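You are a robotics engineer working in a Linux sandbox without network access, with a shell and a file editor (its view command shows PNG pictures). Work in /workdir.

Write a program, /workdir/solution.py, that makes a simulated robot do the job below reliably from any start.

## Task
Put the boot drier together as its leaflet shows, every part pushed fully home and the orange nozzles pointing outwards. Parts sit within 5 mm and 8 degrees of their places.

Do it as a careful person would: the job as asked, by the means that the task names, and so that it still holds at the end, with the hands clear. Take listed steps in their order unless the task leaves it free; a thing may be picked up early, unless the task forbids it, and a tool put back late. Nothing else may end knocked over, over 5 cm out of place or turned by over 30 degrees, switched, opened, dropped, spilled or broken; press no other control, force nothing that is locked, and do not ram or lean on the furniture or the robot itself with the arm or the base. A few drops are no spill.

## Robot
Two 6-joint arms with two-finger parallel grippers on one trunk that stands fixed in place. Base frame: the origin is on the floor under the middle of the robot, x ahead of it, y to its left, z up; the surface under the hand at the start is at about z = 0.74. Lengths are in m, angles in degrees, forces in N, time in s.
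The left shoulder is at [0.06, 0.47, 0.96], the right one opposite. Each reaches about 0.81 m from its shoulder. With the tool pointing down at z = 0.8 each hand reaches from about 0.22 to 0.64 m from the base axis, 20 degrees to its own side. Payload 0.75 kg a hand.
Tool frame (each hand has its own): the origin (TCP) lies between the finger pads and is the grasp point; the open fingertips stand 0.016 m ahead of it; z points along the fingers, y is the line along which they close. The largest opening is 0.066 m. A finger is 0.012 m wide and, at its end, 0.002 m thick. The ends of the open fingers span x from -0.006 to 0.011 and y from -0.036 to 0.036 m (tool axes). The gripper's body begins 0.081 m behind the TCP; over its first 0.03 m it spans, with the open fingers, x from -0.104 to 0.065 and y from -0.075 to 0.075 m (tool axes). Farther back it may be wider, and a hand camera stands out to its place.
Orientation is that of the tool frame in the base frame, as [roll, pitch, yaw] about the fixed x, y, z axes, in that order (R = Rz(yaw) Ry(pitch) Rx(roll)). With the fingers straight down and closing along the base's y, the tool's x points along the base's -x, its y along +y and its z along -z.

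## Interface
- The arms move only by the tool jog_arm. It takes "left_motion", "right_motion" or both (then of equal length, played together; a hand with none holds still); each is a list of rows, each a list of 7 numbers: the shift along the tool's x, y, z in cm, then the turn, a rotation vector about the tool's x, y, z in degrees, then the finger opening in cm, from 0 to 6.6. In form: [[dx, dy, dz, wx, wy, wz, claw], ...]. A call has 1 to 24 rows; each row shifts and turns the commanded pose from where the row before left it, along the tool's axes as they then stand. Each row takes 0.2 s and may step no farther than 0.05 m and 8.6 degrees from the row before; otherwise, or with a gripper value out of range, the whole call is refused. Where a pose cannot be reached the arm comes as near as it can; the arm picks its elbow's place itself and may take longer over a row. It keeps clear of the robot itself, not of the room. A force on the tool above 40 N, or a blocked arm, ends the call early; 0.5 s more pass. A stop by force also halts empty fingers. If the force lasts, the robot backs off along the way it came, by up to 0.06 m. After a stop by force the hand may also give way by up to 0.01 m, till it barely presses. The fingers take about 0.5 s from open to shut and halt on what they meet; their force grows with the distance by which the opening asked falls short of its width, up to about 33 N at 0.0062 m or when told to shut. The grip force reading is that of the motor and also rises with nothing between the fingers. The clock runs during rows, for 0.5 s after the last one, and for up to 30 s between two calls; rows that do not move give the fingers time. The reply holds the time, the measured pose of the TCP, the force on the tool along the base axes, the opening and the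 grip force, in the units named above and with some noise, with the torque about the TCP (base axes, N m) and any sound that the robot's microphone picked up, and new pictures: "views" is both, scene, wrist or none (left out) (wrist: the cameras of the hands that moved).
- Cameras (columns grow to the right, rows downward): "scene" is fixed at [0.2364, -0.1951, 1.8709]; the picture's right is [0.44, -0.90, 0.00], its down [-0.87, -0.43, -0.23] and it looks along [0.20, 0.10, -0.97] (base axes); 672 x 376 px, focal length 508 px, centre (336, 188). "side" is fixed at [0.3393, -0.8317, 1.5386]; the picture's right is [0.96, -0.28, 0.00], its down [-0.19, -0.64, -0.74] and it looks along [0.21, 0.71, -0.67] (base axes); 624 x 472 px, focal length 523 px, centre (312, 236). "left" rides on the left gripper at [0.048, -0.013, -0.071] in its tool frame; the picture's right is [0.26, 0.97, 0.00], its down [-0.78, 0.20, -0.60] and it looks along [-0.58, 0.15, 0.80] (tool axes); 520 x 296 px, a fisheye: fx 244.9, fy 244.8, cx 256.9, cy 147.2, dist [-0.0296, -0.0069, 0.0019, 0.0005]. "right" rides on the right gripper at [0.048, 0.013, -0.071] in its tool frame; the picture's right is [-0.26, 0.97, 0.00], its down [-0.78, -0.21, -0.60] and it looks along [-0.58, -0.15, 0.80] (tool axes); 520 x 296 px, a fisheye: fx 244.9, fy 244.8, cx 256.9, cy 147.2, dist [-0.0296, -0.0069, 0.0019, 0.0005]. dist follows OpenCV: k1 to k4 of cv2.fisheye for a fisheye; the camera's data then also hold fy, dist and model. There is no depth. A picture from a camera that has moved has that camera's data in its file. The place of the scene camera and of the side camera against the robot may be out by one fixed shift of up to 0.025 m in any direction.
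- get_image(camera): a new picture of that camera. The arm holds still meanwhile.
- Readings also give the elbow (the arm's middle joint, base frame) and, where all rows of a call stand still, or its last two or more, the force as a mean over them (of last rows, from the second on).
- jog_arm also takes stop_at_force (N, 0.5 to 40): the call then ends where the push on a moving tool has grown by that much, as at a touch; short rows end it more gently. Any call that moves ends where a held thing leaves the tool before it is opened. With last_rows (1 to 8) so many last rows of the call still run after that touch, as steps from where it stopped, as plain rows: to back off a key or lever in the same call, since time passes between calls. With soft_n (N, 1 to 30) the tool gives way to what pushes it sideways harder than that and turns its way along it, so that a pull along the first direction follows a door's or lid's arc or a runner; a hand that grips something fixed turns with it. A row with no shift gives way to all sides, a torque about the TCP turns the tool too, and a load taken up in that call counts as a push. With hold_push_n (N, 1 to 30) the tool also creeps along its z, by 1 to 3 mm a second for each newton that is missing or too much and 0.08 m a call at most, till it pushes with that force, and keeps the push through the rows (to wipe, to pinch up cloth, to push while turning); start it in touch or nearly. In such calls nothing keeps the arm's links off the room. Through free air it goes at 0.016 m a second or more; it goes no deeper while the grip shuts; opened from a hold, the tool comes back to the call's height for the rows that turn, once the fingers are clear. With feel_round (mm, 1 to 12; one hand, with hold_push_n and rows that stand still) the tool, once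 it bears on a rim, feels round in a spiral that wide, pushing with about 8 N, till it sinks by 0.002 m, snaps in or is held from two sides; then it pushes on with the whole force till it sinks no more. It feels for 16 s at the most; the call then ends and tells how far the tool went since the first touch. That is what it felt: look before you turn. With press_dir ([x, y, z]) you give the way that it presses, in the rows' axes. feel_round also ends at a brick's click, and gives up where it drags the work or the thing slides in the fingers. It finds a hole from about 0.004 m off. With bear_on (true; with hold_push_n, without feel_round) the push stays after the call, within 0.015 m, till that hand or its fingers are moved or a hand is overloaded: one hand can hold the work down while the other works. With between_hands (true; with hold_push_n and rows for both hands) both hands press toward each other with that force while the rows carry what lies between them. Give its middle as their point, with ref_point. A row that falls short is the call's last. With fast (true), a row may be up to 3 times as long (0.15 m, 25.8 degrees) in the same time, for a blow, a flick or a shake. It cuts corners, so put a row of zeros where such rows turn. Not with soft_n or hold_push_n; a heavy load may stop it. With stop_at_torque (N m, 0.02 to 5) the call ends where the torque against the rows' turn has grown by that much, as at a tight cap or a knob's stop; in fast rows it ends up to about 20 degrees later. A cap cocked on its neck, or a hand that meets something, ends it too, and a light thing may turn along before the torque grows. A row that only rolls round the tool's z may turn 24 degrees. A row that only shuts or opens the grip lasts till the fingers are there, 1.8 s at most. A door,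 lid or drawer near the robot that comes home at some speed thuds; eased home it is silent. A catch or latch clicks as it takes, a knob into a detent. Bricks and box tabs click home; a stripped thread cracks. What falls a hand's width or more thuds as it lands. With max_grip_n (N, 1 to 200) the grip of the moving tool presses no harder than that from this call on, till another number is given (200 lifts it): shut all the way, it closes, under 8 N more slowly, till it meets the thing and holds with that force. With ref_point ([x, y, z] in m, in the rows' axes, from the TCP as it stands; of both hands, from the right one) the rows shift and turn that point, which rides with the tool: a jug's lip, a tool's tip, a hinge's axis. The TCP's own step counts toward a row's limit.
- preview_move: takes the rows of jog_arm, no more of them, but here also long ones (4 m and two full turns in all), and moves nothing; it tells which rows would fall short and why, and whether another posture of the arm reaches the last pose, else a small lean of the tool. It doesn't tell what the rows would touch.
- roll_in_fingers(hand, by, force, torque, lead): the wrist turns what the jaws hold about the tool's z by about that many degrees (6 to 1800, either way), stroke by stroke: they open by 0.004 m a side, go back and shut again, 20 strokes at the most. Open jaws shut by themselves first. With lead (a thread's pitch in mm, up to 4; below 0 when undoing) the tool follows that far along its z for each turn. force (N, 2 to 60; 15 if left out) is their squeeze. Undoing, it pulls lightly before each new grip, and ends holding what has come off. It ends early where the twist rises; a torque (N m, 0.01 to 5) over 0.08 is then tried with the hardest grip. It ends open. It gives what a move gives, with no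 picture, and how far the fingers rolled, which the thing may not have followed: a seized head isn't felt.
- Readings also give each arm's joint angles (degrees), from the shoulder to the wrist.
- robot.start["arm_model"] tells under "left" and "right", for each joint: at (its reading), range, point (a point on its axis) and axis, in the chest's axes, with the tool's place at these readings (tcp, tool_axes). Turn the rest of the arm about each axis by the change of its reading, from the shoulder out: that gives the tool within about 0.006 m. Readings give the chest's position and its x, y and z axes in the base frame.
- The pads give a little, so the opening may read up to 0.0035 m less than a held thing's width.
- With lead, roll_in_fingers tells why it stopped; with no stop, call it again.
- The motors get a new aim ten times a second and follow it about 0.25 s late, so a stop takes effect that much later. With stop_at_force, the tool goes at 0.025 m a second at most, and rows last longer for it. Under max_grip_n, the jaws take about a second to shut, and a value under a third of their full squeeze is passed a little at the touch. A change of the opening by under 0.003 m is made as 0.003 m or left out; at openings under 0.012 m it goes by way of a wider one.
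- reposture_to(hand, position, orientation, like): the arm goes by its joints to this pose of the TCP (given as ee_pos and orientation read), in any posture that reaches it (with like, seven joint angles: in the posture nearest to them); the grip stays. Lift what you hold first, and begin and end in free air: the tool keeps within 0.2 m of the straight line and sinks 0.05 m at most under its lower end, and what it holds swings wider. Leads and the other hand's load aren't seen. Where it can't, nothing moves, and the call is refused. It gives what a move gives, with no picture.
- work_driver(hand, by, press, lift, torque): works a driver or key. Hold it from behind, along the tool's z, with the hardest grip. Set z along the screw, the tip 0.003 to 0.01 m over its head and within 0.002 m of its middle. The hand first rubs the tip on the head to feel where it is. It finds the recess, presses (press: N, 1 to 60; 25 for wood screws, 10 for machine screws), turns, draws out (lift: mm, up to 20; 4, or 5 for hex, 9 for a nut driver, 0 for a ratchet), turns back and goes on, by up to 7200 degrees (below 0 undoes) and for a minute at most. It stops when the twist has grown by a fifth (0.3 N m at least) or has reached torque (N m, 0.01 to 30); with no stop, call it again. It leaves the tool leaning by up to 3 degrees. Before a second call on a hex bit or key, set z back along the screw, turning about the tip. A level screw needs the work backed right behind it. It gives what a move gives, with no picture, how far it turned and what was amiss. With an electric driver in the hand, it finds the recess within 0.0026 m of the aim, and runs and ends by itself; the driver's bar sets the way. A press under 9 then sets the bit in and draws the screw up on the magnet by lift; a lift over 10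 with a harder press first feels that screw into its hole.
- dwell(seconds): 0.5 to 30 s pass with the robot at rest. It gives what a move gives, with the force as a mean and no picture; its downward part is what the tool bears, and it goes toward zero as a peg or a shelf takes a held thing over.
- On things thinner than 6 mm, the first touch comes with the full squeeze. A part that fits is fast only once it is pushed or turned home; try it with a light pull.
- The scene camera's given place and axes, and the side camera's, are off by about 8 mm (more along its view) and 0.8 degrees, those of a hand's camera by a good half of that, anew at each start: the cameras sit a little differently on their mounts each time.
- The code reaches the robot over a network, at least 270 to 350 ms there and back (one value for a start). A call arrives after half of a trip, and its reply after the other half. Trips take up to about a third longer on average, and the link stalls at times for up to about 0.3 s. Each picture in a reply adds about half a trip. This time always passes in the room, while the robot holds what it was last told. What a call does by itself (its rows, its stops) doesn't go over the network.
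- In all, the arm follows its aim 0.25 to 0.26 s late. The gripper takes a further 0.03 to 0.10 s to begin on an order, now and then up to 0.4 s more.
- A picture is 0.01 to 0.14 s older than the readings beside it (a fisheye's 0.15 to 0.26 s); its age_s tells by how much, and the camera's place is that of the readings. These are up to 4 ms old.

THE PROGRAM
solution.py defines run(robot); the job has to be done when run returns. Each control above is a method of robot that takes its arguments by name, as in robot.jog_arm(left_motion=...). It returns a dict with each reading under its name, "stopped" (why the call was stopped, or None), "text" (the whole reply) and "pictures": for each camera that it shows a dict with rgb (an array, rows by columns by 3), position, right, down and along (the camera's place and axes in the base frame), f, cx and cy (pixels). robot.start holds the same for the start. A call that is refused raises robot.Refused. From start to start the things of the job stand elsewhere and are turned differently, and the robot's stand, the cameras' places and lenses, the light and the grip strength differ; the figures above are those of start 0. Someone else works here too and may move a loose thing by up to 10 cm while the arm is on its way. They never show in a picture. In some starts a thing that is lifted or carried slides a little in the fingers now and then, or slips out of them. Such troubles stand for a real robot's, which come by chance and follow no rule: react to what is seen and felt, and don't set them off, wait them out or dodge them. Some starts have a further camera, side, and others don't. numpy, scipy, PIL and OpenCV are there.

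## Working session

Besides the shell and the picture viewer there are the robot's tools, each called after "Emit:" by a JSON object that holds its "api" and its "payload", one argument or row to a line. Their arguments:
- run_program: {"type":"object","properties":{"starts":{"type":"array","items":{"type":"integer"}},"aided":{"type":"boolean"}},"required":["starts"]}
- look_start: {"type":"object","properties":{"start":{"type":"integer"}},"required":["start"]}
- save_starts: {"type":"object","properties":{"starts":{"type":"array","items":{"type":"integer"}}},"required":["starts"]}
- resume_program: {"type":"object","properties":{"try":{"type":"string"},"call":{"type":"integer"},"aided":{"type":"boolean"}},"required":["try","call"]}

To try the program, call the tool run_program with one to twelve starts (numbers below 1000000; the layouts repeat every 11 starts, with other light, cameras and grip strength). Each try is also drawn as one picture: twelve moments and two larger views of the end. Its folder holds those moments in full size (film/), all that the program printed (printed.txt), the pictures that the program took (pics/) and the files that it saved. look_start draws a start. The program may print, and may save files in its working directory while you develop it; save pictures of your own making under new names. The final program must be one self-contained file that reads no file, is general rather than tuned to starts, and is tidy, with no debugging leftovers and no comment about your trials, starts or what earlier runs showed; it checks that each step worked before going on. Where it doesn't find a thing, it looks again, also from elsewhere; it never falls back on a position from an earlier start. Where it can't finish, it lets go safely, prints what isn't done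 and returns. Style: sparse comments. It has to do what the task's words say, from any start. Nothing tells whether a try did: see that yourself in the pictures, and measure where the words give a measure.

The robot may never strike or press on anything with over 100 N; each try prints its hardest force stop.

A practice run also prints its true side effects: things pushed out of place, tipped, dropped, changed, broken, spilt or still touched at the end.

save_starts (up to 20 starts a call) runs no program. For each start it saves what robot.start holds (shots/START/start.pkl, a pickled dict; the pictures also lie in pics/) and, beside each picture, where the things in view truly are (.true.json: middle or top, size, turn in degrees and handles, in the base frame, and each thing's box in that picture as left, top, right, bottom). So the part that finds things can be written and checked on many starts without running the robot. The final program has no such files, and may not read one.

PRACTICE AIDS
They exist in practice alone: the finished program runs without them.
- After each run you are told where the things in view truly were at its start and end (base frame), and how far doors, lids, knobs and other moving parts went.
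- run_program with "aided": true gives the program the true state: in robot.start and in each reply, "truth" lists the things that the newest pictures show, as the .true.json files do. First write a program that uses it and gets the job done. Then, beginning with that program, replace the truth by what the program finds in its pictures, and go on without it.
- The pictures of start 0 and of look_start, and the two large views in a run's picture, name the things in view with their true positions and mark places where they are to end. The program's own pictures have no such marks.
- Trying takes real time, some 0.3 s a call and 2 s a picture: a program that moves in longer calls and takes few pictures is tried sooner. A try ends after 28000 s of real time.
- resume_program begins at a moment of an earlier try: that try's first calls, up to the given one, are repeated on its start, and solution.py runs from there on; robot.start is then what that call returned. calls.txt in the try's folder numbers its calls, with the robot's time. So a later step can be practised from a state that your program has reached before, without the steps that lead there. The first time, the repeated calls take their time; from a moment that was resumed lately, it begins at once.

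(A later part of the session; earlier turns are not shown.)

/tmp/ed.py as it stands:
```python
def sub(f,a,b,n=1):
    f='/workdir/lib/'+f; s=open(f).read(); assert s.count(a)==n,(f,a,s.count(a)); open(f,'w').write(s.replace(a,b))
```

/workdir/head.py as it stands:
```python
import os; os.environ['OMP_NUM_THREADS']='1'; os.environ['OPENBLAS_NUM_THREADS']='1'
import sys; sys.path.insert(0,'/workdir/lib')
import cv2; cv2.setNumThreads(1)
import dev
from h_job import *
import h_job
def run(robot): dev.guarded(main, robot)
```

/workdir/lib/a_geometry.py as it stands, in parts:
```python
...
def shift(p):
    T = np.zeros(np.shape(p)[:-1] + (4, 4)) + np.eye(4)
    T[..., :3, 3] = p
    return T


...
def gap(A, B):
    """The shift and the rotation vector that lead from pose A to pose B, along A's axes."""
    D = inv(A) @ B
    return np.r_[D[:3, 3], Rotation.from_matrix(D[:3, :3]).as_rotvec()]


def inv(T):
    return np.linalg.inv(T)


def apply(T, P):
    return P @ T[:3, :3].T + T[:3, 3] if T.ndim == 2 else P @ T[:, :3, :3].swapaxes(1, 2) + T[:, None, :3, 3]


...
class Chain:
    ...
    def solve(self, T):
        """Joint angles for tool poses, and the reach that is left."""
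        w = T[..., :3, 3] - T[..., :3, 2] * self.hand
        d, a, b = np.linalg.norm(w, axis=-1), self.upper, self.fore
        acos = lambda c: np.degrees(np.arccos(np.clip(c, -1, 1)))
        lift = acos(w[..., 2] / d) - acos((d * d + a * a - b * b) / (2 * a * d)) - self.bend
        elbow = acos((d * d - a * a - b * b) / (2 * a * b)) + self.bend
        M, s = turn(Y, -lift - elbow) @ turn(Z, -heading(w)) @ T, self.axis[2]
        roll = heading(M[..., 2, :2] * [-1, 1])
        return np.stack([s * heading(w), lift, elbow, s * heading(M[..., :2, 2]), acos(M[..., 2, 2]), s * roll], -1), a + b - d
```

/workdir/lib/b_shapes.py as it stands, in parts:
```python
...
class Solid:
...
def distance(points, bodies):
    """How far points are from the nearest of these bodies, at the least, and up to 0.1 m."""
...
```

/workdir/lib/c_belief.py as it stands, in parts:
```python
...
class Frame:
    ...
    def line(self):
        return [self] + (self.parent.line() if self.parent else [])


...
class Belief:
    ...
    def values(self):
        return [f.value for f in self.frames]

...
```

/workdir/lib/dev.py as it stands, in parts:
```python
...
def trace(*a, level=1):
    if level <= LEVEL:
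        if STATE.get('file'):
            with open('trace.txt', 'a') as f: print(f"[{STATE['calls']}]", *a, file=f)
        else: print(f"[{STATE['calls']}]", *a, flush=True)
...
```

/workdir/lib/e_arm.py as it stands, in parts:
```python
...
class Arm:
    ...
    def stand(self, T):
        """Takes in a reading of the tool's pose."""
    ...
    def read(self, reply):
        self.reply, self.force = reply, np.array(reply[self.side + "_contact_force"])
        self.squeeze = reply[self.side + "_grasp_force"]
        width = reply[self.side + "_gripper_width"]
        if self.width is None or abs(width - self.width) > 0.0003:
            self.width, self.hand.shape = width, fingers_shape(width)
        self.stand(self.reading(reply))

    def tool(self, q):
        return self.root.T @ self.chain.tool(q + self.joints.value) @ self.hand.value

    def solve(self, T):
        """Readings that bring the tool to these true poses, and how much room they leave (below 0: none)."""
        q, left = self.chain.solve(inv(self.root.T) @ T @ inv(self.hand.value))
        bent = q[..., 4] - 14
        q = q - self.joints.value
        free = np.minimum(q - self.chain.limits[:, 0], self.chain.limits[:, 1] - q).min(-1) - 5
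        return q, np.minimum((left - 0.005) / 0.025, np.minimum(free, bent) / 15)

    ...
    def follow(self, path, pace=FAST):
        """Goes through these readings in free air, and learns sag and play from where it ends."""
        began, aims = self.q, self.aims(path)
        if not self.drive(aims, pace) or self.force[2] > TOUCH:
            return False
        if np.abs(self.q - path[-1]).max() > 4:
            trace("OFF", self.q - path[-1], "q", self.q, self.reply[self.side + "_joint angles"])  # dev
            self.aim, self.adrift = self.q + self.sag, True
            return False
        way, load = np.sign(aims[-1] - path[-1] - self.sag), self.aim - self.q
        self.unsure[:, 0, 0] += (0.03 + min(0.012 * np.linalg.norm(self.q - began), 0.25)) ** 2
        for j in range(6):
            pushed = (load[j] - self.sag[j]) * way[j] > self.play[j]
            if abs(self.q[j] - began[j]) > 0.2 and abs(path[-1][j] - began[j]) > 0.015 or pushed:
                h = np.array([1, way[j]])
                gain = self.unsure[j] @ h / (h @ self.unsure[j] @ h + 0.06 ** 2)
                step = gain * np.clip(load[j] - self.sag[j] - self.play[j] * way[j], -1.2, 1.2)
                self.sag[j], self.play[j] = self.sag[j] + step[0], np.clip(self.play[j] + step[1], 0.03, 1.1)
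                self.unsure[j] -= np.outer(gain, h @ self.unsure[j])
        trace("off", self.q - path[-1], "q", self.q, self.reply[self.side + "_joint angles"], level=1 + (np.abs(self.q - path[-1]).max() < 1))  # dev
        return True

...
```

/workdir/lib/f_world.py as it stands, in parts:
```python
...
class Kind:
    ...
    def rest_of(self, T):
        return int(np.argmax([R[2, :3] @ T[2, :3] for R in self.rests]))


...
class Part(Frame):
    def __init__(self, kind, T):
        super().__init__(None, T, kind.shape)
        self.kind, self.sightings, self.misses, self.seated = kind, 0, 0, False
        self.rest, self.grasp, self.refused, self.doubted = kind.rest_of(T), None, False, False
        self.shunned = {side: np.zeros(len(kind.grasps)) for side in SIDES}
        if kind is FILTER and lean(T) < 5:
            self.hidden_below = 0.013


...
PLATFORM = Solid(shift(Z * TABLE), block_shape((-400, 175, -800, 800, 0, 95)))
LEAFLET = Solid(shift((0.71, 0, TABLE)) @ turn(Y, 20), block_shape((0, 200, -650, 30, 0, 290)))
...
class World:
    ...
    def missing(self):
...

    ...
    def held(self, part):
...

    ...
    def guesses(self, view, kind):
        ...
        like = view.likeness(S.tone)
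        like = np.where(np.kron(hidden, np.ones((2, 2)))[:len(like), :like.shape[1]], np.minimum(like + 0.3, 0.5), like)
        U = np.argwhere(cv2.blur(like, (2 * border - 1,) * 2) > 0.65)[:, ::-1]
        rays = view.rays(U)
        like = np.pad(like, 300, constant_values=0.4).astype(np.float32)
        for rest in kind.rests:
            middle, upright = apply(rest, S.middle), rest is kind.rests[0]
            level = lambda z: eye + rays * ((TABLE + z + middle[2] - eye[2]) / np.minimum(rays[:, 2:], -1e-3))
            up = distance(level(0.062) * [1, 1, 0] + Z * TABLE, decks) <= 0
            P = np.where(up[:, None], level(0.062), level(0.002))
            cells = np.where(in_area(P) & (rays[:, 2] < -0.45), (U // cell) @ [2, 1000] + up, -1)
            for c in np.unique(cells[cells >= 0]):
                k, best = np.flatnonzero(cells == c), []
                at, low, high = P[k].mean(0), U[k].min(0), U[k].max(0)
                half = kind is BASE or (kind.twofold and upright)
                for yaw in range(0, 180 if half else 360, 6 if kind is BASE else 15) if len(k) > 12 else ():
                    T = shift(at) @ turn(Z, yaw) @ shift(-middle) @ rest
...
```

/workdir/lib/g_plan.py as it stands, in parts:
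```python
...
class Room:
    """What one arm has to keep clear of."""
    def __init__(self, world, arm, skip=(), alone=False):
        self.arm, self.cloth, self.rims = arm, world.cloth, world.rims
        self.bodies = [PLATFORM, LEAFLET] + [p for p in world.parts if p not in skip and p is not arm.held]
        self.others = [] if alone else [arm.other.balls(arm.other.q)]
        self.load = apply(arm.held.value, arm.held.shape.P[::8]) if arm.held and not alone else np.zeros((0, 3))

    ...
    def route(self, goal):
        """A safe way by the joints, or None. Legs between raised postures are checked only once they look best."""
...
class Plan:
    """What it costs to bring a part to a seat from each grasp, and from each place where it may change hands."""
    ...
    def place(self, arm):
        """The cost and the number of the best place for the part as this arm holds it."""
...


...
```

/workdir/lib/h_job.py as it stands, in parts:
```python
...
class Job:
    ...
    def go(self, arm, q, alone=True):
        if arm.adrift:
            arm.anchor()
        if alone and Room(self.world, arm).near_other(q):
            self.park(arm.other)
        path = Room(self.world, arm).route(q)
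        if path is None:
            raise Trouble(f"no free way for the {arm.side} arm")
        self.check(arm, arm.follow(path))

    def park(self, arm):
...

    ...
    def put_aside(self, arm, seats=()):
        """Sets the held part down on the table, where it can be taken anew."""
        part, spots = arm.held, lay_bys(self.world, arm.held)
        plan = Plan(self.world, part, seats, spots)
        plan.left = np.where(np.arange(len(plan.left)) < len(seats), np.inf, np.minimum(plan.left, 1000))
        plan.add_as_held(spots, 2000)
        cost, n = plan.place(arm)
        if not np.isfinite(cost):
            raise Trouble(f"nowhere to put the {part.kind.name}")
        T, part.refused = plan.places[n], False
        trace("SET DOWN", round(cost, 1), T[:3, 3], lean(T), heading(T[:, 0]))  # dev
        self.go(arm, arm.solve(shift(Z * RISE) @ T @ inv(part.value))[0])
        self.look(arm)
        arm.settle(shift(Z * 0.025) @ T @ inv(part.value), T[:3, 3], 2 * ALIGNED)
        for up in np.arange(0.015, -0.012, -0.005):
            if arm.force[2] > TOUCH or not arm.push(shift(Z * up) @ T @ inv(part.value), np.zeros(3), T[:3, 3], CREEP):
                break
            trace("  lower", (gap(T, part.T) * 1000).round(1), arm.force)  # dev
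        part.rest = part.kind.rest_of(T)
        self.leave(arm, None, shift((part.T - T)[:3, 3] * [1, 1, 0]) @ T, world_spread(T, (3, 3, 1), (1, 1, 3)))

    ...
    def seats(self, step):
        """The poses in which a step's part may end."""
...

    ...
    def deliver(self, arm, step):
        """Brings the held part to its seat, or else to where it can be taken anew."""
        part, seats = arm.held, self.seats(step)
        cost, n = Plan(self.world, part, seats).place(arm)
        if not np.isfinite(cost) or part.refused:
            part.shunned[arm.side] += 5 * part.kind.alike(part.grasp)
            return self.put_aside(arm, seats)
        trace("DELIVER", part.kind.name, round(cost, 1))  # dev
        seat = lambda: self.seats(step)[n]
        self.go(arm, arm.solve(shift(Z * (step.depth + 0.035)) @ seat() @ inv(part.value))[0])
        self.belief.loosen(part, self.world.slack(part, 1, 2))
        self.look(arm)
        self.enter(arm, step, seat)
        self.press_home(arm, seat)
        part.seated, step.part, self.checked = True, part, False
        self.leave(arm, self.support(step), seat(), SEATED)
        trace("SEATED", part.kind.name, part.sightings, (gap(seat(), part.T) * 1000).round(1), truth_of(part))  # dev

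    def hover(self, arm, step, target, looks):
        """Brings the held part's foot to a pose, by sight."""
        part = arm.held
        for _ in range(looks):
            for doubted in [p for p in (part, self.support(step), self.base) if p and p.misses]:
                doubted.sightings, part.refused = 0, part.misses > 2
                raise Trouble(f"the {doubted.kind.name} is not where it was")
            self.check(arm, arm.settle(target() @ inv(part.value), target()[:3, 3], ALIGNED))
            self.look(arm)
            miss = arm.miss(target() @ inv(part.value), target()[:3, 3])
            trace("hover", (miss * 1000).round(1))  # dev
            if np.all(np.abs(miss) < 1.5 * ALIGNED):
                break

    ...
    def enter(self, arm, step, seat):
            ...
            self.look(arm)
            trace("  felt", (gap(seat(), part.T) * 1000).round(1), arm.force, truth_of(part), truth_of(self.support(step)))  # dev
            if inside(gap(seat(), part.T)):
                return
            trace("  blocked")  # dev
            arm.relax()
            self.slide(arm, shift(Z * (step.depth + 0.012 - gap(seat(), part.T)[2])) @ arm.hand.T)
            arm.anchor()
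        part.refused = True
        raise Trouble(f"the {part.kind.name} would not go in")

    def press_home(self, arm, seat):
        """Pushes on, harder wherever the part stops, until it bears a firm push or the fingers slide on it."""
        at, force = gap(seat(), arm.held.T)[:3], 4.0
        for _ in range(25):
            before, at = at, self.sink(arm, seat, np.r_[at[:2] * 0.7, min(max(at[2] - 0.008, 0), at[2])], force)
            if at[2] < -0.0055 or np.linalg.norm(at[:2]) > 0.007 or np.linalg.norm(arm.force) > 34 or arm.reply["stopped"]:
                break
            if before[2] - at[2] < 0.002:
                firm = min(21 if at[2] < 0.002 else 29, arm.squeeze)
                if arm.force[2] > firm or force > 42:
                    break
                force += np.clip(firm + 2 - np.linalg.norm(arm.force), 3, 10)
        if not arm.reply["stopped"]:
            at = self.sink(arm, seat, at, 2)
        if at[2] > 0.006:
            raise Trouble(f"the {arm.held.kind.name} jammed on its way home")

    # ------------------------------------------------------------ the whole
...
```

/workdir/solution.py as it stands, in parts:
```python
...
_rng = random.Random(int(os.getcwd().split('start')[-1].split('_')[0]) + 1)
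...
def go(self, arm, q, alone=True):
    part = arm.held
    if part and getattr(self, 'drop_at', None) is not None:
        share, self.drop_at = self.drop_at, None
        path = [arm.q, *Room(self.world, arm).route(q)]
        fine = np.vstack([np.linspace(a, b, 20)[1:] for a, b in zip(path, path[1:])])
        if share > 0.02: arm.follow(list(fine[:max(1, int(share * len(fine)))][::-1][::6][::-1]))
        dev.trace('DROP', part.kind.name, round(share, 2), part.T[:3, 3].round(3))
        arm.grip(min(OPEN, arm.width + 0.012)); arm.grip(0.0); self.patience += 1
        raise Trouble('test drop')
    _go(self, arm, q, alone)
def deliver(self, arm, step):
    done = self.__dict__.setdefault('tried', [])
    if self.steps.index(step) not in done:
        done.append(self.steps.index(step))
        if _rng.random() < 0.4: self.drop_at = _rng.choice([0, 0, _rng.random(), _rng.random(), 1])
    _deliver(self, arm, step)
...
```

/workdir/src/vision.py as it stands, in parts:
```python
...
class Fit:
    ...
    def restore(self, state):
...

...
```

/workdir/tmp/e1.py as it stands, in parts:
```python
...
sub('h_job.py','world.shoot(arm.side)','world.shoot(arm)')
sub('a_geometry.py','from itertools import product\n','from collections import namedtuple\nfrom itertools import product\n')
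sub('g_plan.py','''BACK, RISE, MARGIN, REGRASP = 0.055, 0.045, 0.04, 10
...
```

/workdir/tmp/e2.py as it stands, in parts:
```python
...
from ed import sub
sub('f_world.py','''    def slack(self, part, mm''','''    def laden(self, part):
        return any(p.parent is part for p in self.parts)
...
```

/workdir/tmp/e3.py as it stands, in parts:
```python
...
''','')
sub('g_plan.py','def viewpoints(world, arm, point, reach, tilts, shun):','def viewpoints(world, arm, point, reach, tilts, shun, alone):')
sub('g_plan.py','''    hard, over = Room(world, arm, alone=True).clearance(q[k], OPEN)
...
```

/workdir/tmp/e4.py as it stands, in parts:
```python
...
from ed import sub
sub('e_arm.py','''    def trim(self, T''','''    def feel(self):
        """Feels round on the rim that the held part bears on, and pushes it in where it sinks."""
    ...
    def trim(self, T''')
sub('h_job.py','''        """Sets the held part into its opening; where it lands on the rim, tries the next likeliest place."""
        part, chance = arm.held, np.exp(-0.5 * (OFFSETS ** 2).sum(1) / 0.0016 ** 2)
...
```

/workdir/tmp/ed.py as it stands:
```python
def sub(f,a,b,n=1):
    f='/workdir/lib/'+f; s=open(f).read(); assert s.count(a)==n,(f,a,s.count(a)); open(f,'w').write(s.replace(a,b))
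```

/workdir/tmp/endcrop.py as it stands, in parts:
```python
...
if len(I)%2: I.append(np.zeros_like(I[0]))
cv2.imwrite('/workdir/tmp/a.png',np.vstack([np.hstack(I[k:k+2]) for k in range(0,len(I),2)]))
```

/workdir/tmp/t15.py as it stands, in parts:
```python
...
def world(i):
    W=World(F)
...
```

```bash
cd /workdir && python - <<'E'
import sys; sys.path[:0]=['/workdir/tmp']
from ed import sub
sub('f_world.py',"up = distance(level(0.062) * [1, 1, 0] + Z * TABLE, decks) <= 0","up = distance(level(0.062) * [1, 1, 0] + Z * (TABLE + 0.03), decks) <= 0.01")
E
for a in "033_start79 350" "033_start78 380"; do python tmp/t51.py $a 12 2 | grep -E "probe.* 0\.[6-9][0-9]* [0-9]{2,3} .* [0-9]{2}\.[0-9] (True|False)|forget" | sed -E 's/ +/ /g' | cut -c1-100 | head -14; echo; done; grep -c "not found" runs/023_*/trace.txt; grep -E "DROP|not found|no way" runs/023_*/trace.txt | cut -c1-90
```

```text
[350] forget long pipe [ 0.329 -0.09 0.85 ]
[361] probe short pipe [ 0.367 -0.041 0.817] 90 39 0.67 40 0.98 1.0 13.4 False
[361] probe long pipe [ 0.357 -0.024 0.803] 0 135 0.85 29 0.55 1.0 15.9 False
[363] probe long pipe [ 0.366 -0.048 0.821] 90 124 0.78 73 0.92 0.95 32.6 False
[363] probe long pipe [ 0.367 -0.046 0.819] 90 37 0.89 47 0.87 0.97 26.4 False
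[363] probe long pipe [ 0.366 -0.048 0.821] 90 124 0.78 73 0.92 0.95 32.6 True

[380] forget short pipe [ 0.252 -0.084 0.85 ]
[396] probe short pipe [ 0.244 -0.108 0.829] 90 36 0.6 44 0.67 0.91 11.9 False

runs/023_start30/trace.txt:4
runs/023_start31/trace.txt:0
runs/023_start32/trace.txt:0
runs/023_start34/trace.txt:4
runs/023_start30/trace.txt:[154] DROP filter 0 [ 0.639 -0.38   0.781]
runs/023_start30/trace.txt:[254] DROP long pipe 0 [0.59  0.248 0.779]
runs/023_start30/trace.txt:[289] DROP long pipe 0 [0.582 0.16  0.78 ]
runs/023_start30/trace.txt:[370] DROP nozzle 0 [ 0.517 -0.434  0.788]
runs/023_start30/trace.txt:[513] DROP short pipe 0.94 [ 0.249 -0.064  0.863]
runs/023_start30/trace.txt:[608] TROUBLE not found: short pipe
runs/023_start30/trace.txt:[677] TROUBLE not found: short pipe
runs/023_start30/trace.txt:[749] TROUBLE not found: short pipe
runs/023_start30/trace.txt:[818] TROUBLE not found: short pipe
runs/023_start31/trace.txt:[136] DROP filter 0 [ 0.661 -0.268  0.779]
runs/023_start31/trace.txt:[392] DROP nozzle 1 [0.36  0.048 0.987]
runs/023_start32/trace.txt:[330] DROP nozzle 1 [ 0.491 -0.173  0.865]
runs/023_start32/trace.txt:[390] DROP nozzle 1 [ 0.327 -0.074  0.997]
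runs/023_start32/trace.txt:[452] DROP short pipe 0.69 [0.202 0.055 0.943]
runs/023_start32/trace.txt:[612] DROP paddle 0 [ 0.492 -0.325  0.788]
runs/023_start34/trace.txt:[334] DROP nozzle 1 [ 0.345 -0.095  0.994]
runs/023_start34/trace.txt:[472] DROP paddle 1 [0.283 0.041 0.922]
runs/023_start34/trace.txt:[580] TROUBLE not found: paddle
runs/023_start34/trace.txt:[672] TROUBLE not found: paddle
runs/023_start34/trace.txt:[756] TROUBLE not found: paddle
runs/023_start34/trace.txt:[840] TROUBLE not found: paddle
```

```bash
cd /workdir && cat > tmp/t52.py <<'E'
import os; os.environ['OMP_NUM_THREADS']='1'
import sys; sys.path[:0]=['/workdir/lib']
import re,glob,numpy as np,dev
from h_job import *
dev.LEVEL=0
for d in sys.argv[1:]:
    out=[]
    for m in re.finditer(r'\[(\d+)\] DELIVER',open(f'runs/{d}/trace.txt').read()):
        job=dev.restore(f'runs/{d}/ck/{m.group(1)}.pkl',None)
        if job.world.cloth.min()>=0: job.world.cloth=np.where(job.world.cloth>0,-job.world.cloth/1.5,1)
        arm=next(a for a in job.arms.values() if a.held); step=next(s for s in job.steps if s.part is None); part=arm.held
        arm.other.stand(shift((0.3,np.sign(arm.other.chain.shoulder[1])*0.47,1.08))@DOWN)
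        cost,n=Plan(job.world,part,job.seats(step)).place(arm)
        q=arm.solve(shift(Z*(step.depth+0.035))@job.seats(step)[n]@inv(part.value))[0]
        path=[arm.q,*Room(job.world,arm).route(q)]
        P=apply(arm.tool(np.vstack([np.linspace(a,b,30) for a,b in zip(path,path[1:])]))@part.value,part.shape.middle[None])[:,0]
        s=np.linalg.norm(np.diff(P,axis=0),axis=1)
        out.append(f"{part.kind.name[:3]} x{P[:,0].min():.2f} z{P[:,2].max():.2f} L{s.sum():.2f}/{s[P[1:,0]<0.26].sum():.2f}")
    print(d[-2:],' | '.join(out))
E
python tmp/t52.py 032_start65 032_start66 032_start67 032_start69 032_start71 032_start74
```

```text
65 fil x0.29 z0.92 L0.46/0.00 | lon x0.33 z0.92 L0.56/0.00 | lon x0.34 z0.93 L0.53/0.00 | noz x0.34 z1.03 L0.45/0.00 | noz x0.34 z1.03 L0.33/0.00 | sho x0.21 z1.02 L0.89/0.25 | sho x0.23 z0.93 L0.53/0.16 | pad x0.25 z1.04 L0.49/0.10 | pad x0.22 z1.00 L0.48/0.21
66 fil x0.29 z0.92 L0.51/0.00 | lon x0.33 z0.98 L0.61/0.00 | lon x0.33 z0.97 L0.38/0.00 | noz x0.33 z1.05 L0.46/0.00 | noz x0.33 z1.03 L0.40/0.00 | sho x0.20 z1.00 L0.63/0.26 | sho x0.22 z0.95 L0.54/0.14 | pad x0.20 z1.00 L0.61/0.25 | pad x0.22 z1.08 L0.55/0.16
67 fil x0.29 z0.91 L0.46/0.00 | lon x0.33 z0.96 L0.67/0.00 | lon x0.34 z0.95 L0.46/0.00 | noz x0.34 z1.03 L0.50/0.00 | noz x0.33 z1.03 L0.31/0.00 | sho x0.21 z1.00 L0.71/0.26 | sho x0.23 z0.93 L0.48/0.17 | pad x0.20 z1.00 L0.60/0.25 | pad x0.24 z1.00 L0.43/0.16
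69 fil x0.29 z0.96 L0.50/0.00 | lon x0.33 z0.96 L0.70/0.00 | lon x0.34 z0.93 L0.39/0.00 | noz x0.34 z1.03 L0.49/0.00 | noz x0.33 z1.03 L0.33/0.00 | sho x0.21 z1.09 L0.73/0.23 | sho x0.23 z0.93 L0.54/0.16 | pad x0.26 z1.08 L0.55/0.10 | pad x0.22 z1.01 L0.45/0.13
71 fil x0.30 z0.92 L0.57/0.00 | lon x0.34 z0.97 L0.62/0.00 | lon x0.35 z0.93 L0.33/0.00 | noz x0.35 z1.03 L0.64/0.00 | noz x0.34 z1.03 L0.36/0.00 | sho x0.23 z1.00 L0.66/0.13 | sho x0.24 z0.94 L0.42/0.06 | pad x0.22 z1.00 L0.61/0.18 | pad x0.25 z0.98 L0.46/0.04
74 fil x0.30 z0.92 L0.57/0.00 | lon x0.33 z0.98 L0.55/0.00 | lon x0.34 z0.98 L0.35/0.00 | noz x0.34 z1.03 L0.60/0.00 | noz x0.33 z1.03 L0.38/0.00 | sho x0.25 z1.00 L0.57/0.03 | sho x0.23 z0.93 L0.46/0.20 | pad x0.20 z1.07 L0.91/0.28 | pad x0.22 z1.00 L0.43/0.13
```

```bash
cd /workdir && grep -n "refused" lib/*.py | cut -c1-150; python - <<'E'
import sys; sys.path[:0]=['/workdir/tmp']
from ed import sub
sub('a_geometry.py','''    def solve(self, T):
        """Joint angles for tool poses, and the reach that is left."""
        w = T[..., :3, 3] - T[..., :3, 2] * self.hand
        d, a, b = np.linalg.norm(w, axis=-1), self.upper, self.fore
''','''    def solve(self, T, reserve=0.0):
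        """Joint angles for tool poses, short of the full stretch by a reserve, and the reach that is left."""
        w, a, b = T[..., :3, 3] - T[..., :3, 2] * self.hand, self.upper, self.fore
        left = a + b - np.linalg.norm(w, axis=-1)
        d = a + b - np.maximum(left, reserve)
''')
sub('a_geometry.py',"s * roll], -1), a + b - d","s * roll], -1), left")
sub('e_arm.py',"q, left = self.chain.solve(inv(self.root.T) @ T @ inv(self.hand.value))","q, left = self.chain.solve(inv(self.root.T) @ T @ inv(self.hand.value), 0.002)")
sub('e_arm.py','''        if np.abs(self.q - path[-1]).max() > 4:
''','''        if np.abs(self.q - path[-1]).max() > 3:
''')
sub('e_arm.py','''            self.aim, self.adrift = self.q + self.sag, True
            return False
''','''            self.aim, self.adrift = self.q + self.sag, True
            return np.linalg.norm(gap(self.hand.T, self.tool(path[-1])) * [1, 1, 1, 0.3, 0.3, 0.3]) < 0.025
''')
sub('g_plan.py','''p is not arm.held]
''','''p is not arm.held]
        self.bodies += [Solid(T, kind.shape) for kind, T in world.hints if kind in world.missing()]
''')
sub('f_world.py',"self.rest, self.grasp, self.refused, self.doubted = kind.rest_of(T), None, False, False","self.rest, self.grasp, self.setbacks, self.doubted = kind.rest_of(T), None, 0, False")
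sub('h_job.py',"T, part.refused = plan.places[n], False","T, part.setbacks = plan.places[n], 0")
sub('h_job.py',"or part.refused:","or part.setbacks > 1:")
sub('h_job.py',"""                doubted.sightings, part.refused = 0, part.misses > 2
""","""                doubted.sightings = 0
                part.setbacks += part.misses > 1
""")
sub('h_job.py',"        part.refused = True\n","        part.setbacks += 2\n")
sub('h_job.py',"""        if at[2] > 0.006:
""","""        if at[2] > 0.006:
            arm.held.setbacks += 1
""")
E
grep -n "b.line()" lib/g_plan.py; grep -n "Solid *=\|class Solid" -A3 lib/b_shapes.py
```

```text
lib/f_world.py:59:        self.rest, self.grasp, self.refused, self.doubted = kind.rest_of(T), None, False, False
lib/h_job.py:222:        T, part.refused = plan.places[n], False
lib/h_job.py:305:        if not np.isfinite(cost) or part.refused:
lib/h_job.py:324:                doubted.sightings, part.refused = 0, part.misses > 2
lib/h_job.py:381:        part.refused = True
170:            room.bodies = [b for b in room.bodies if b in (PLATFORM, LEAFLET) or base not in b.line()]
134:class Solid:
135-    def __init__(self, T, shape):
136-        self.T, self.shape = T, shape
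137-
```

```bash
cd /workdir && python - <<'E'
import sys; sys.path[:0]=['/workdir/tmp']
from ed import sub
sub('g_plan.py',"if b in (PLATFORM, LEAFLET) or base not in b.line()]","if b not in world.parts or base not in b.line()]")
s=open('stress.txt').read()
s=s.replace("        path = [arm.q,","        self.park(arm.other)\n        path = [arm.q,").replace("[0, 0, _rng.random(), _rng.random(), 1]","[0, _rng.random(), _rng.random(), _rng.random(), _rng.random(), 1]")
open('stress.txt','w').write(s)
E
cat head.py stress.txt > solution.py; python tmp/t52.py 032_start65
```

```text
65 fil x0.29 z0.92 L0.46/0.00 | lon x0.33 z0.92 L0.56/0.00 | lon x0.34 z0.93 L0.53/0.00 | noz x0.34 z1.03 L0.45/0.00 | noz x0.34 z1.03 L0.33/0.00 | sho x0.21 z1.02 L0.89/0.25 | sho x0.23 z0.93 L0.53/0.16 | pad x0.25 z1.04 L0.49/0.10 | pad x0.22 z1.00 L0.48/0.21
```

Emit:
{"api": "run_program", "payload": {
  "starts": [82,83,84,85,86,87],
  "aided": true
}}

```text
start 82: the program ran to its end; ended at 1949 s after 788 calls; force stops 0; side effects: boots paddle1 is still touched; picture: runs/034_start82/film.png
truly, at the start (base frame, m): boot drier base middle [0.58, -0.015, 0.777], turned -95.0 degrees; long pipe middle [0.603, 0.32, 0.823], turned -94.0 degrees; short pipe middle [0.513, 0.327, 0.788], turned -94.0 degrees; boot nozzle middle [0.556, -0.253, 0.783], turned -89.0 degrees; glove paddle middle [0.471, -0.259, 0.788], turned -89.0 degrees; long pipe middle [0.596, 0.23, 0.823], turned -94.0 degrees; short pipe middle [0.506, 0.237, 0.788], turned -94.0 degrees; boot nozzle middle [0.516, -0.465, 0.779], turned 53.0 degrees; glove paddle middle [0.474, -0.363, 0.788], turned -89.0 degrees; charcoal filter middle [0.658, -0.307, 0.774], turned -89.0 degrees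; teal towel middle [0.555, 0.542, 0.761], its own corners [[0.572, 0.55, 0.743], [0.666, 0.581, 0.754], [0.521, 0.567, 0.777], [0.407, 0.6, 0.743]], 24% lying open; nozzle tray middle [0.568, -0.309, 0.748], turned -89.0 degrees
truly, at the end (base frame, m): boot drier base middle [0.284, -0.01, 0.777], turned -88.0 degrees; long pipe middle [0.331, -0.079, 0.876], turned -87.0 degrees; short pipe middle [0.246, 0.059, 0.841], turned 92.0 degrees; boot nozzle middle [0.326, 0.075, 0.976], turned 92.0 degrees; glove paddle middle [0.471, -0.259, 0.788], turned -89.0 degrees; long pipe middle [0.326, 0.061, 0.876], turned 92.0 degrees; short pipe middle [0.251, -0.082, 0.841], turned -88.0 degrees; boot nozzle middle [0.332, -0.092, 0.976], turned -87.0 degrees; glove paddle middle [0.184, -0.066, 0.83], turned -90.0 degrees; charcoal filter middle [0.288, -0.01, 0.79], turned -88.0 degrees; teal towel middle [0.555, 0.542, 0.761], its own corners [[0.572, 0.55, 0.743], [0.666, 0.581, 0.754], [0.521, 0.567, 0.777], [0.407, 0.6, 0.743]], 24% lying open; yellow t-shirt middle [0.583, -0.601, 0.772], its own corners (two of the hem, then the upper outer ends) [[0.504, -0.605, 0.741], [0.576, -0.597, 0.741], [0.632, -0.699, 0.741], [0.528, -0.524, 0.741]], the middle of its top edge [0.667, -0.623, 0.745], 21% lying open
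test drop
the long pipe slipped out of the fingers
test drop
the nozzle slipped out of the fingers
test drop
the paddle slipped out of the fingers
not found: paddle
not found: paddle
not found: paddle
not found: paddle
not done: paddle, paddle

start 83: the program ran to its end; ended at 1887 s after 765 calls; force stops 0; side effects: boots short1 is still touched; picture: runs/034_start83/film.png
truly, at the start (base frame, m): boot drier base middle [0.584, 0.104, 0.777], turned -84.0 degrees; long pipe middle [0.602, 0.396, 0.823], turned -97.0 degrees; short pipe middle [0.512, 0.407, 0.788], turned -97.0 degrees; boot nozzle middle [0.555, -0.104, 0.783], turned -90.0 degrees; glove paddle middle [0.47, -0.108, 0.788], turned -90.0 degrees; long pipe middle [0.591, 0.307, 0.823], turned -97.0 degrees; short pipe middle [0.501, 0.318, 0.788], turned -97.0 degrees; boot nozzle middle [0.47, -0.207, 0.783], turned -147.0 degrees; glove paddle middle [0.473, -0.319, 0.784], turned 97.0 degrees; charcoal filter middle [0.655, -0.16, 0.774], turned -90.0 degrees; nozzle tray middle [0.565, -0.16, 0.748], turned -90.0 degrees; pipe tray middle [0.552, 0.357, 0.746], turned -97.0 degrees
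truly, at the end (base frame, m): boot drier base middle [0.291, -0.009, 0.777], turned -90.0 degrees; long pipe middle [0.334, -0.079, 0.876], turned -90.0 degrees; short pipe middle [0.512, 0.407, 0.788], turned -97.0 degrees; boot nozzle middle [0.334, -0.093, 0.976], turned -90.0 degrees; glove paddle middle [0.47, -0.109, 0.788], turned -90.0 degrees; long pipe middle [0.335, 0.061, 0.876], turned 90.0 degrees; short pipe middle [0.194, -0.019, 0.833], turned 90.0 degrees; boot nozzle middle [0.334, 0.074, 0.976], turned 90.0 degrees; glove paddle middle [0.473, -0.319, 0.784], turned 97.0 degrees; charcoal filter middle [0.294, -0.009, 0.79], turned -90.0 degrees; yellow t-shirt middle [0.583, -0.451, 0.772], its own corners (two of the hem, then the upper outer ends) [[0.504, -0.455, 0.741], [0.576, -0.447, 0.741], [0.632, -0.549, 0.741], [0.528, -0.374, 0.741]], the middle of its top edge [0.667, -0.473, 0.745], 21% lying open; pipe tray middle [0.552, 0.357, 0.746], turned -97.0 degrees
test drop
the long pipe slipped out of the fingers
test drop
the short pipe slipped out of the fingers
not found: short pipe
not found: short pipe
not found: short pipe
not found: short pipe
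not done: short pipe, short pipe, paddle, paddle

start 84: the program ran to its end; ended at 1696 s after 761 calls; force stops 0; side effects: none; picture: runs/034_start84/film.png
truly, at the start (base frame, m): boot drier base middle [0.582, 0.045, 0.777], turned -88.0 degrees; long pipe middle [0.595, 0.373, 0.823], turned -98.0 degrees; short pipe middle [0.506, 0.386, 0.788], turned -98.0 degrees; boot nozzle middle [0.529, -0.219, 0.783], turned -86.0 degrees; glove paddle middle [0.445, -0.228, 0.788], turned -86.0 degrees; long pipe middle [0.583, 0.284, 0.823], turned -98.0 degrees; short pipe middle [0.494, 0.297, 0.788], turned -98.0 degrees; boot nozzle middle [0.542, -0.309, 0.783], turned 86.0 degrees; glove paddle middle [0.61, -0.33, 0.788], turned -92.0 degrees; charcoal filter middle [0.632, -0.268, 0.774], turned -86.0 degrees; nozzle tray middle [0.543, -0.274, 0.748], turned -86.0 degrees
truly, at the end (base frame, m): boot drier base middle [0.286, -0.007, 0.777], turned -90.0 degrees; long pipe middle [0.33, -0.077, 0.876], turned -89.0 degrees; short pipe middle [0.25, 0.063, 0.841], turned 92.0 degrees; boot nozzle middle [0.33, -0.091, 0.976], turned -89.0 degrees; glove paddle middle [0.25, -0.077, 0.911], turned 92.0 degrees; long pipe middle [0.329, 0.063, 0.876], turned -89.0 degrees; short pipe middle [0.251, -0.077, 0.841], turned 91.0 degrees; boot nozzle middle [0.329, 0.077, 0.976], turned 91.0 degrees; glove paddle middle [0.249, 0.063, 0.911], turned -88.0 degrees; charcoal filter middle [0.29, -0.007, 0.79], turned -89.0 degrees; yellow t-shirt middle [0.583, -0.551, 0.772], its own corners (two of the hem, then the upper outer ends) [[0.504, -0.555, 0.741], [0.576, -0.547, 0.741], [0.632, -0.649, 0.741], [0.528, -0.474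, 0.741]], the middle of its top edge [0.667, -0.573, 0.745], 21% lying open; teal towel middle [0.555, 0.592, 0.761], its own corners [[0.572, 0.6, 0.743], [0.666, 0.631, 0.754], [0.521, 0.617, 0.777], [0.407, 0.65, 0.743]], 24% lying open; pipe tray middle [0.544, 0.335, 0.746], turned -98.0 degrees
test drop
the filter slipped out of the fingers
test drop
the nozzle slipped out of the fingers
the right arm did not get there: something is in its way
the right arm did not get there: something is in its way
the right arm did not get there: something is in its way
the right arm did not get there: something is in its way
the right arm did not get there: something is in its way
test drop
the paddle slipped out of the fingers

start 85: the program ran to its end; ended at 850 s after 384 calls; force stops 0; side effects: none; picture: runs/034_start85/film.png
truly, at the start (base frame, m): boot drier base middle [0.582, -0.062, 0.777], turned -84.0 degrees; long pipe middle [0.595, 0.264, 0.823], turned -94.0 degrees; short pipe middle [0.505, 0.271, 0.788], turned -94.0 degrees; boot nozzle middle [0.555, -0.304, 0.783], turned -90.0 degrees; glove paddle middle [0.47, -0.308, 0.788], turned -90.0 degrees; long pipe middle [0.588, 0.174, 0.823], turned -94.0 degrees; short pipe middle [0.498, 0.181, 0.788], turned -94.0 degrees; boot nozzle middle [0.534, -0.407, 0.783], turned 73.0 degrees; glove paddle middle [0.574, -0.52, 0.784], turned -129.0 degrees; charcoal filter middle [0.655, -0.36, 0.774], turned -90.0 degrees; teal towel middle [0.555, 0.492, 0.761], its own corners [[0.572, 0.5, 0.743], [0.666, 0.531, 0.754], [0.521, 0.517, 0.777], [0.407, 0.55, 0.743]], 24% lying open; nozzle tray middle [0.565, -0.36, 0.748], turned -90.0 degrees
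truly, at the end (base frame, m): boot drier base middle [0.297, -0.017, 0.777], turned -89.0 degrees; long pipe middle [0.343, -0.086, 0.876], turned -89.0 degrees; short pipe middle [0.504, 0.271, 0.788], turned -95.0 degrees; boot nozzle middle [0.339, 0.067, 0.976], turned 92.0 degrees; glove paddle middle [0.47, -0.308, 0.788], turned -90.0 degrees; long pipe middle [0.34, 0.053, 0.876], turned -88.0 degrees; short pipe middle [0.496, 0.182, 0.788], turned -95.0 degrees; boot nozzle middle [0.412, -0.105, 0.765], turned -80.0 degrees; glove paddle middle [0.574, -0.52, 0.784], turned -129.0 degrees; charcoal filter middle [0.302, -0.017, 0.79], turned -89.0 degrees; teal towel middle [0.555, 0.492, 0.761], its own corners [[0.572, 0.5, 0.743], [0.666, 0.531, 0.754], [0.521, 0.517, 0.777], [0.407, 0.55, 0.743]], 24% lying open; nozzle tray middle [0.565, -0.36, 0.748], turned -90.0 degrees
the filter jammed on its way home
test drop
test drop
the nozzle slipped out of the fingers
no way to take the nozzle
no way to take the nozzle
no way to take the nozzle
no way to take the nozzle
no way to take the nozzle
no way to take the nozzle
no way to take the nozzle
not done: nozzle, short pipe, short pipe, paddle, paddle

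start 86: the program ran to its end; ended at 1540 s after 684 calls; force stops 0; side effects: none; picture: runs/034_start86/film.png
truly, at the start (base frame, m): boot drier base middle [0.599, 0.036, 0.777], turned -76.0 degrees; long pipe middle [0.585, 0.362, 0.823], turned -90.0 degrees; short pipe middle [0.495, 0.361, 0.788], turned -90.0 degrees; boot nozzle middle [0.552, -0.209, 0.783], turned -87.0 degrees; glove paddle middle [0.468, -0.218, 0.788], turned -87.0 degrees; long pipe middle [0.585, 0.272, 0.823], turned -90.0 degrees; short pipe middle [0.495, 0.271, 0.788], turned -90.0 degrees; boot nozzle middle [0.524, -0.402, 0.764], turned -172.0 degrees; glove paddle middle [0.663, -0.321, 0.788], turned 89.0 degrees; charcoal filter middle [0.655, -0.26, 0.774], turned -87.0 degrees; yellow t-shirt middle [0.583, -0.551, 0.772], its own corners (two of the hem, then the upper outer ends) [[0.504, -0.555, 0.741], [0.576, -0.547, 0.741], [0.632, -0.649, 0.741], [0.528, -0.474, 0.741]], the middle of its top edge [0.667, -0.573, 0.745], 21% lying open; pipe tray middle [0.54, 0.317, 0.746], turned -90.0 degrees
truly, at the end (base frame, m): boot drier base middle [0.281, -0.004, 0.777], turned -90.0 degrees; long pipe middle [0.325, -0.074, 0.876], turned -90.0 degrees; short pipe middle [0.245, 0.066, 0.841], turned 91.0 degrees; boot nozzle middle [0.325, -0.087, 0.976], turned -90.0 degrees; glove paddle middle [0.245, -0.073, 0.911], turned -90.0 degrees; long pipe middle [0.324, 0.066, 0.876], turned 91.0 degrees; short pipe middle [0.245, -0.074, 0.841], turned 90.0 degrees; boot nozzle middle [0.324, 0.08, 0.976], turned 91.0 degrees; glove paddle middle [0.244, 0.067, 0.911], turned 91.0 degrees; charcoal filter middle [0.285, -0.004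, 0.79], turned 90.0 degrees; teal towel middle [0.555, 0.592, 0.761], its own corners [[0.572, 0.6, 0.743], [0.666, 0.631, 0.754], [0.521, 0.617, 0.777], [0.407, 0.65, 0.743]], 24% lying open; yellow t-shirt middle [0.583, -0.551, 0.772], its own corners (two of the hem, then the upper outer ends) [[0.504, -0.555, 0.741], [0.576, -0.547, 0.741], [0.632, -0.649, 0.741], [0.528, -0.474, 0.741]], the middle of its top edge [0.667, -0.573, 0.745], 21% lying open; pipe tray middle [0.539, 0.317, 0.746], turned -89.0 degrees
test drop
the filter slipped out of the fingers
no way to take the filter
test drop
the short pipe slipped out of the fingers
test drop
the paddle slipped out of the fingers
test drop
the paddle slipped out of the fingers

start 87: the program ran to its end; ended at 476 s after 215 calls; force stops 0; side effects: none; picture: runs/034_start87/film.png
truly, at the start (base frame, m): boot drier base middle [0.601, 0.133, 0.777], turned -94.0 degrees; long pipe middle [0.605, 0.479, 0.823], turned -99.0 degrees; short pipe middle [0.516, 0.493, 0.788], turned -99.0 degrees; boot nozzle middle [0.555, -0.104, 0.783], turned -90.0 degrees; glove paddle middle [0.47, -0.108, 0.788], turned -90.0 degrees; long pipe middle [0.591, 0.39, 0.823], turned -99.0 degrees; short pipe middle [0.502, 0.404, 0.788], turned -99.0 degrees; boot nozzle middle [0.537, -0.222, 0.783], turned -63.0 degrees; glove paddle middle [0.483, -0.328, 0.784], turned 51.0 degrees; charcoal filter middle [0.655, -0.16, 0.774], turned -90.0 degrees; teal towel middle [0.555, 0.692, 0.761], its own corners [[0.572, 0.7, 0.743], [0.666, 0.731, 0.754], [0.521, 0.717, 0.777], [0.407, 0.75, 0.743]], 24% lying open; yellow t-shirt middle [0.583, -0.451, 0.772], its own corners (two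 of the hem, then the upper outer ends) [[0.504, -0.455, 0.741], [0.576, -0.447, 0.741], [0.632, -0.549, 0.741], [0.528, -0.374, 0.741]], the middle of its top edge [0.667, -0.473, 0.745], 21% lying open
truly, at the end (base frame, m): boot drier base middle [0.287, -0.019, 0.777], turned -91.0 degrees; long pipe middle [0.605, 0.479, 0.823], turned -99.0 degrees; short pipe middle [0.516, 0.493, 0.788], turned -99.0 degrees; boot nozzle middle [0.555, -0.104, 0.783], turned -90.0 degrees; glove paddle middle [0.47, -0.108, 0.788], turned -90.0 degrees; long pipe middle [0.591, 0.39, 0.823], turned -99.0 degrees; short pipe middle [0.502, 0.404, 0.788], turned -99.0 degrees; boot nozzle middle [0.537, -0.222, 0.783], turned -63.0 degrees; glove paddle middle [0.483, -0.328, 0.784], turned 51.0 degrees; charcoal filter middle [0.292, -0.046, 0.804], turned -93.0 degrees; yellow t-shirt middle [0.583, -0.451, 0.772], its own corners (two of the hem, then the upper outer ends) [[0.504, -0.455, 0.741], [0.576, -0.447, 0.741], [0.632, -0.549, 0.741], [0.528, -0.374, 0.741]], the middle of its top edge [0.667, -0.473, 0.745], 21% lying open; pipe tray middle [0.553, 0.442, 0.746], turned -99.0 degrees
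test drop
the filter slipped out of the fingers
no way to take the filter
no way to take the filter
no way to take the filter
no way to take the filter
no way to take the filter
no way to take the filter
no way to take the filter
no way to take the filter
not done: filter, long pipe, long pipe, nozzle, nozzle, short pipe, short pipe, paddle, paddle
```

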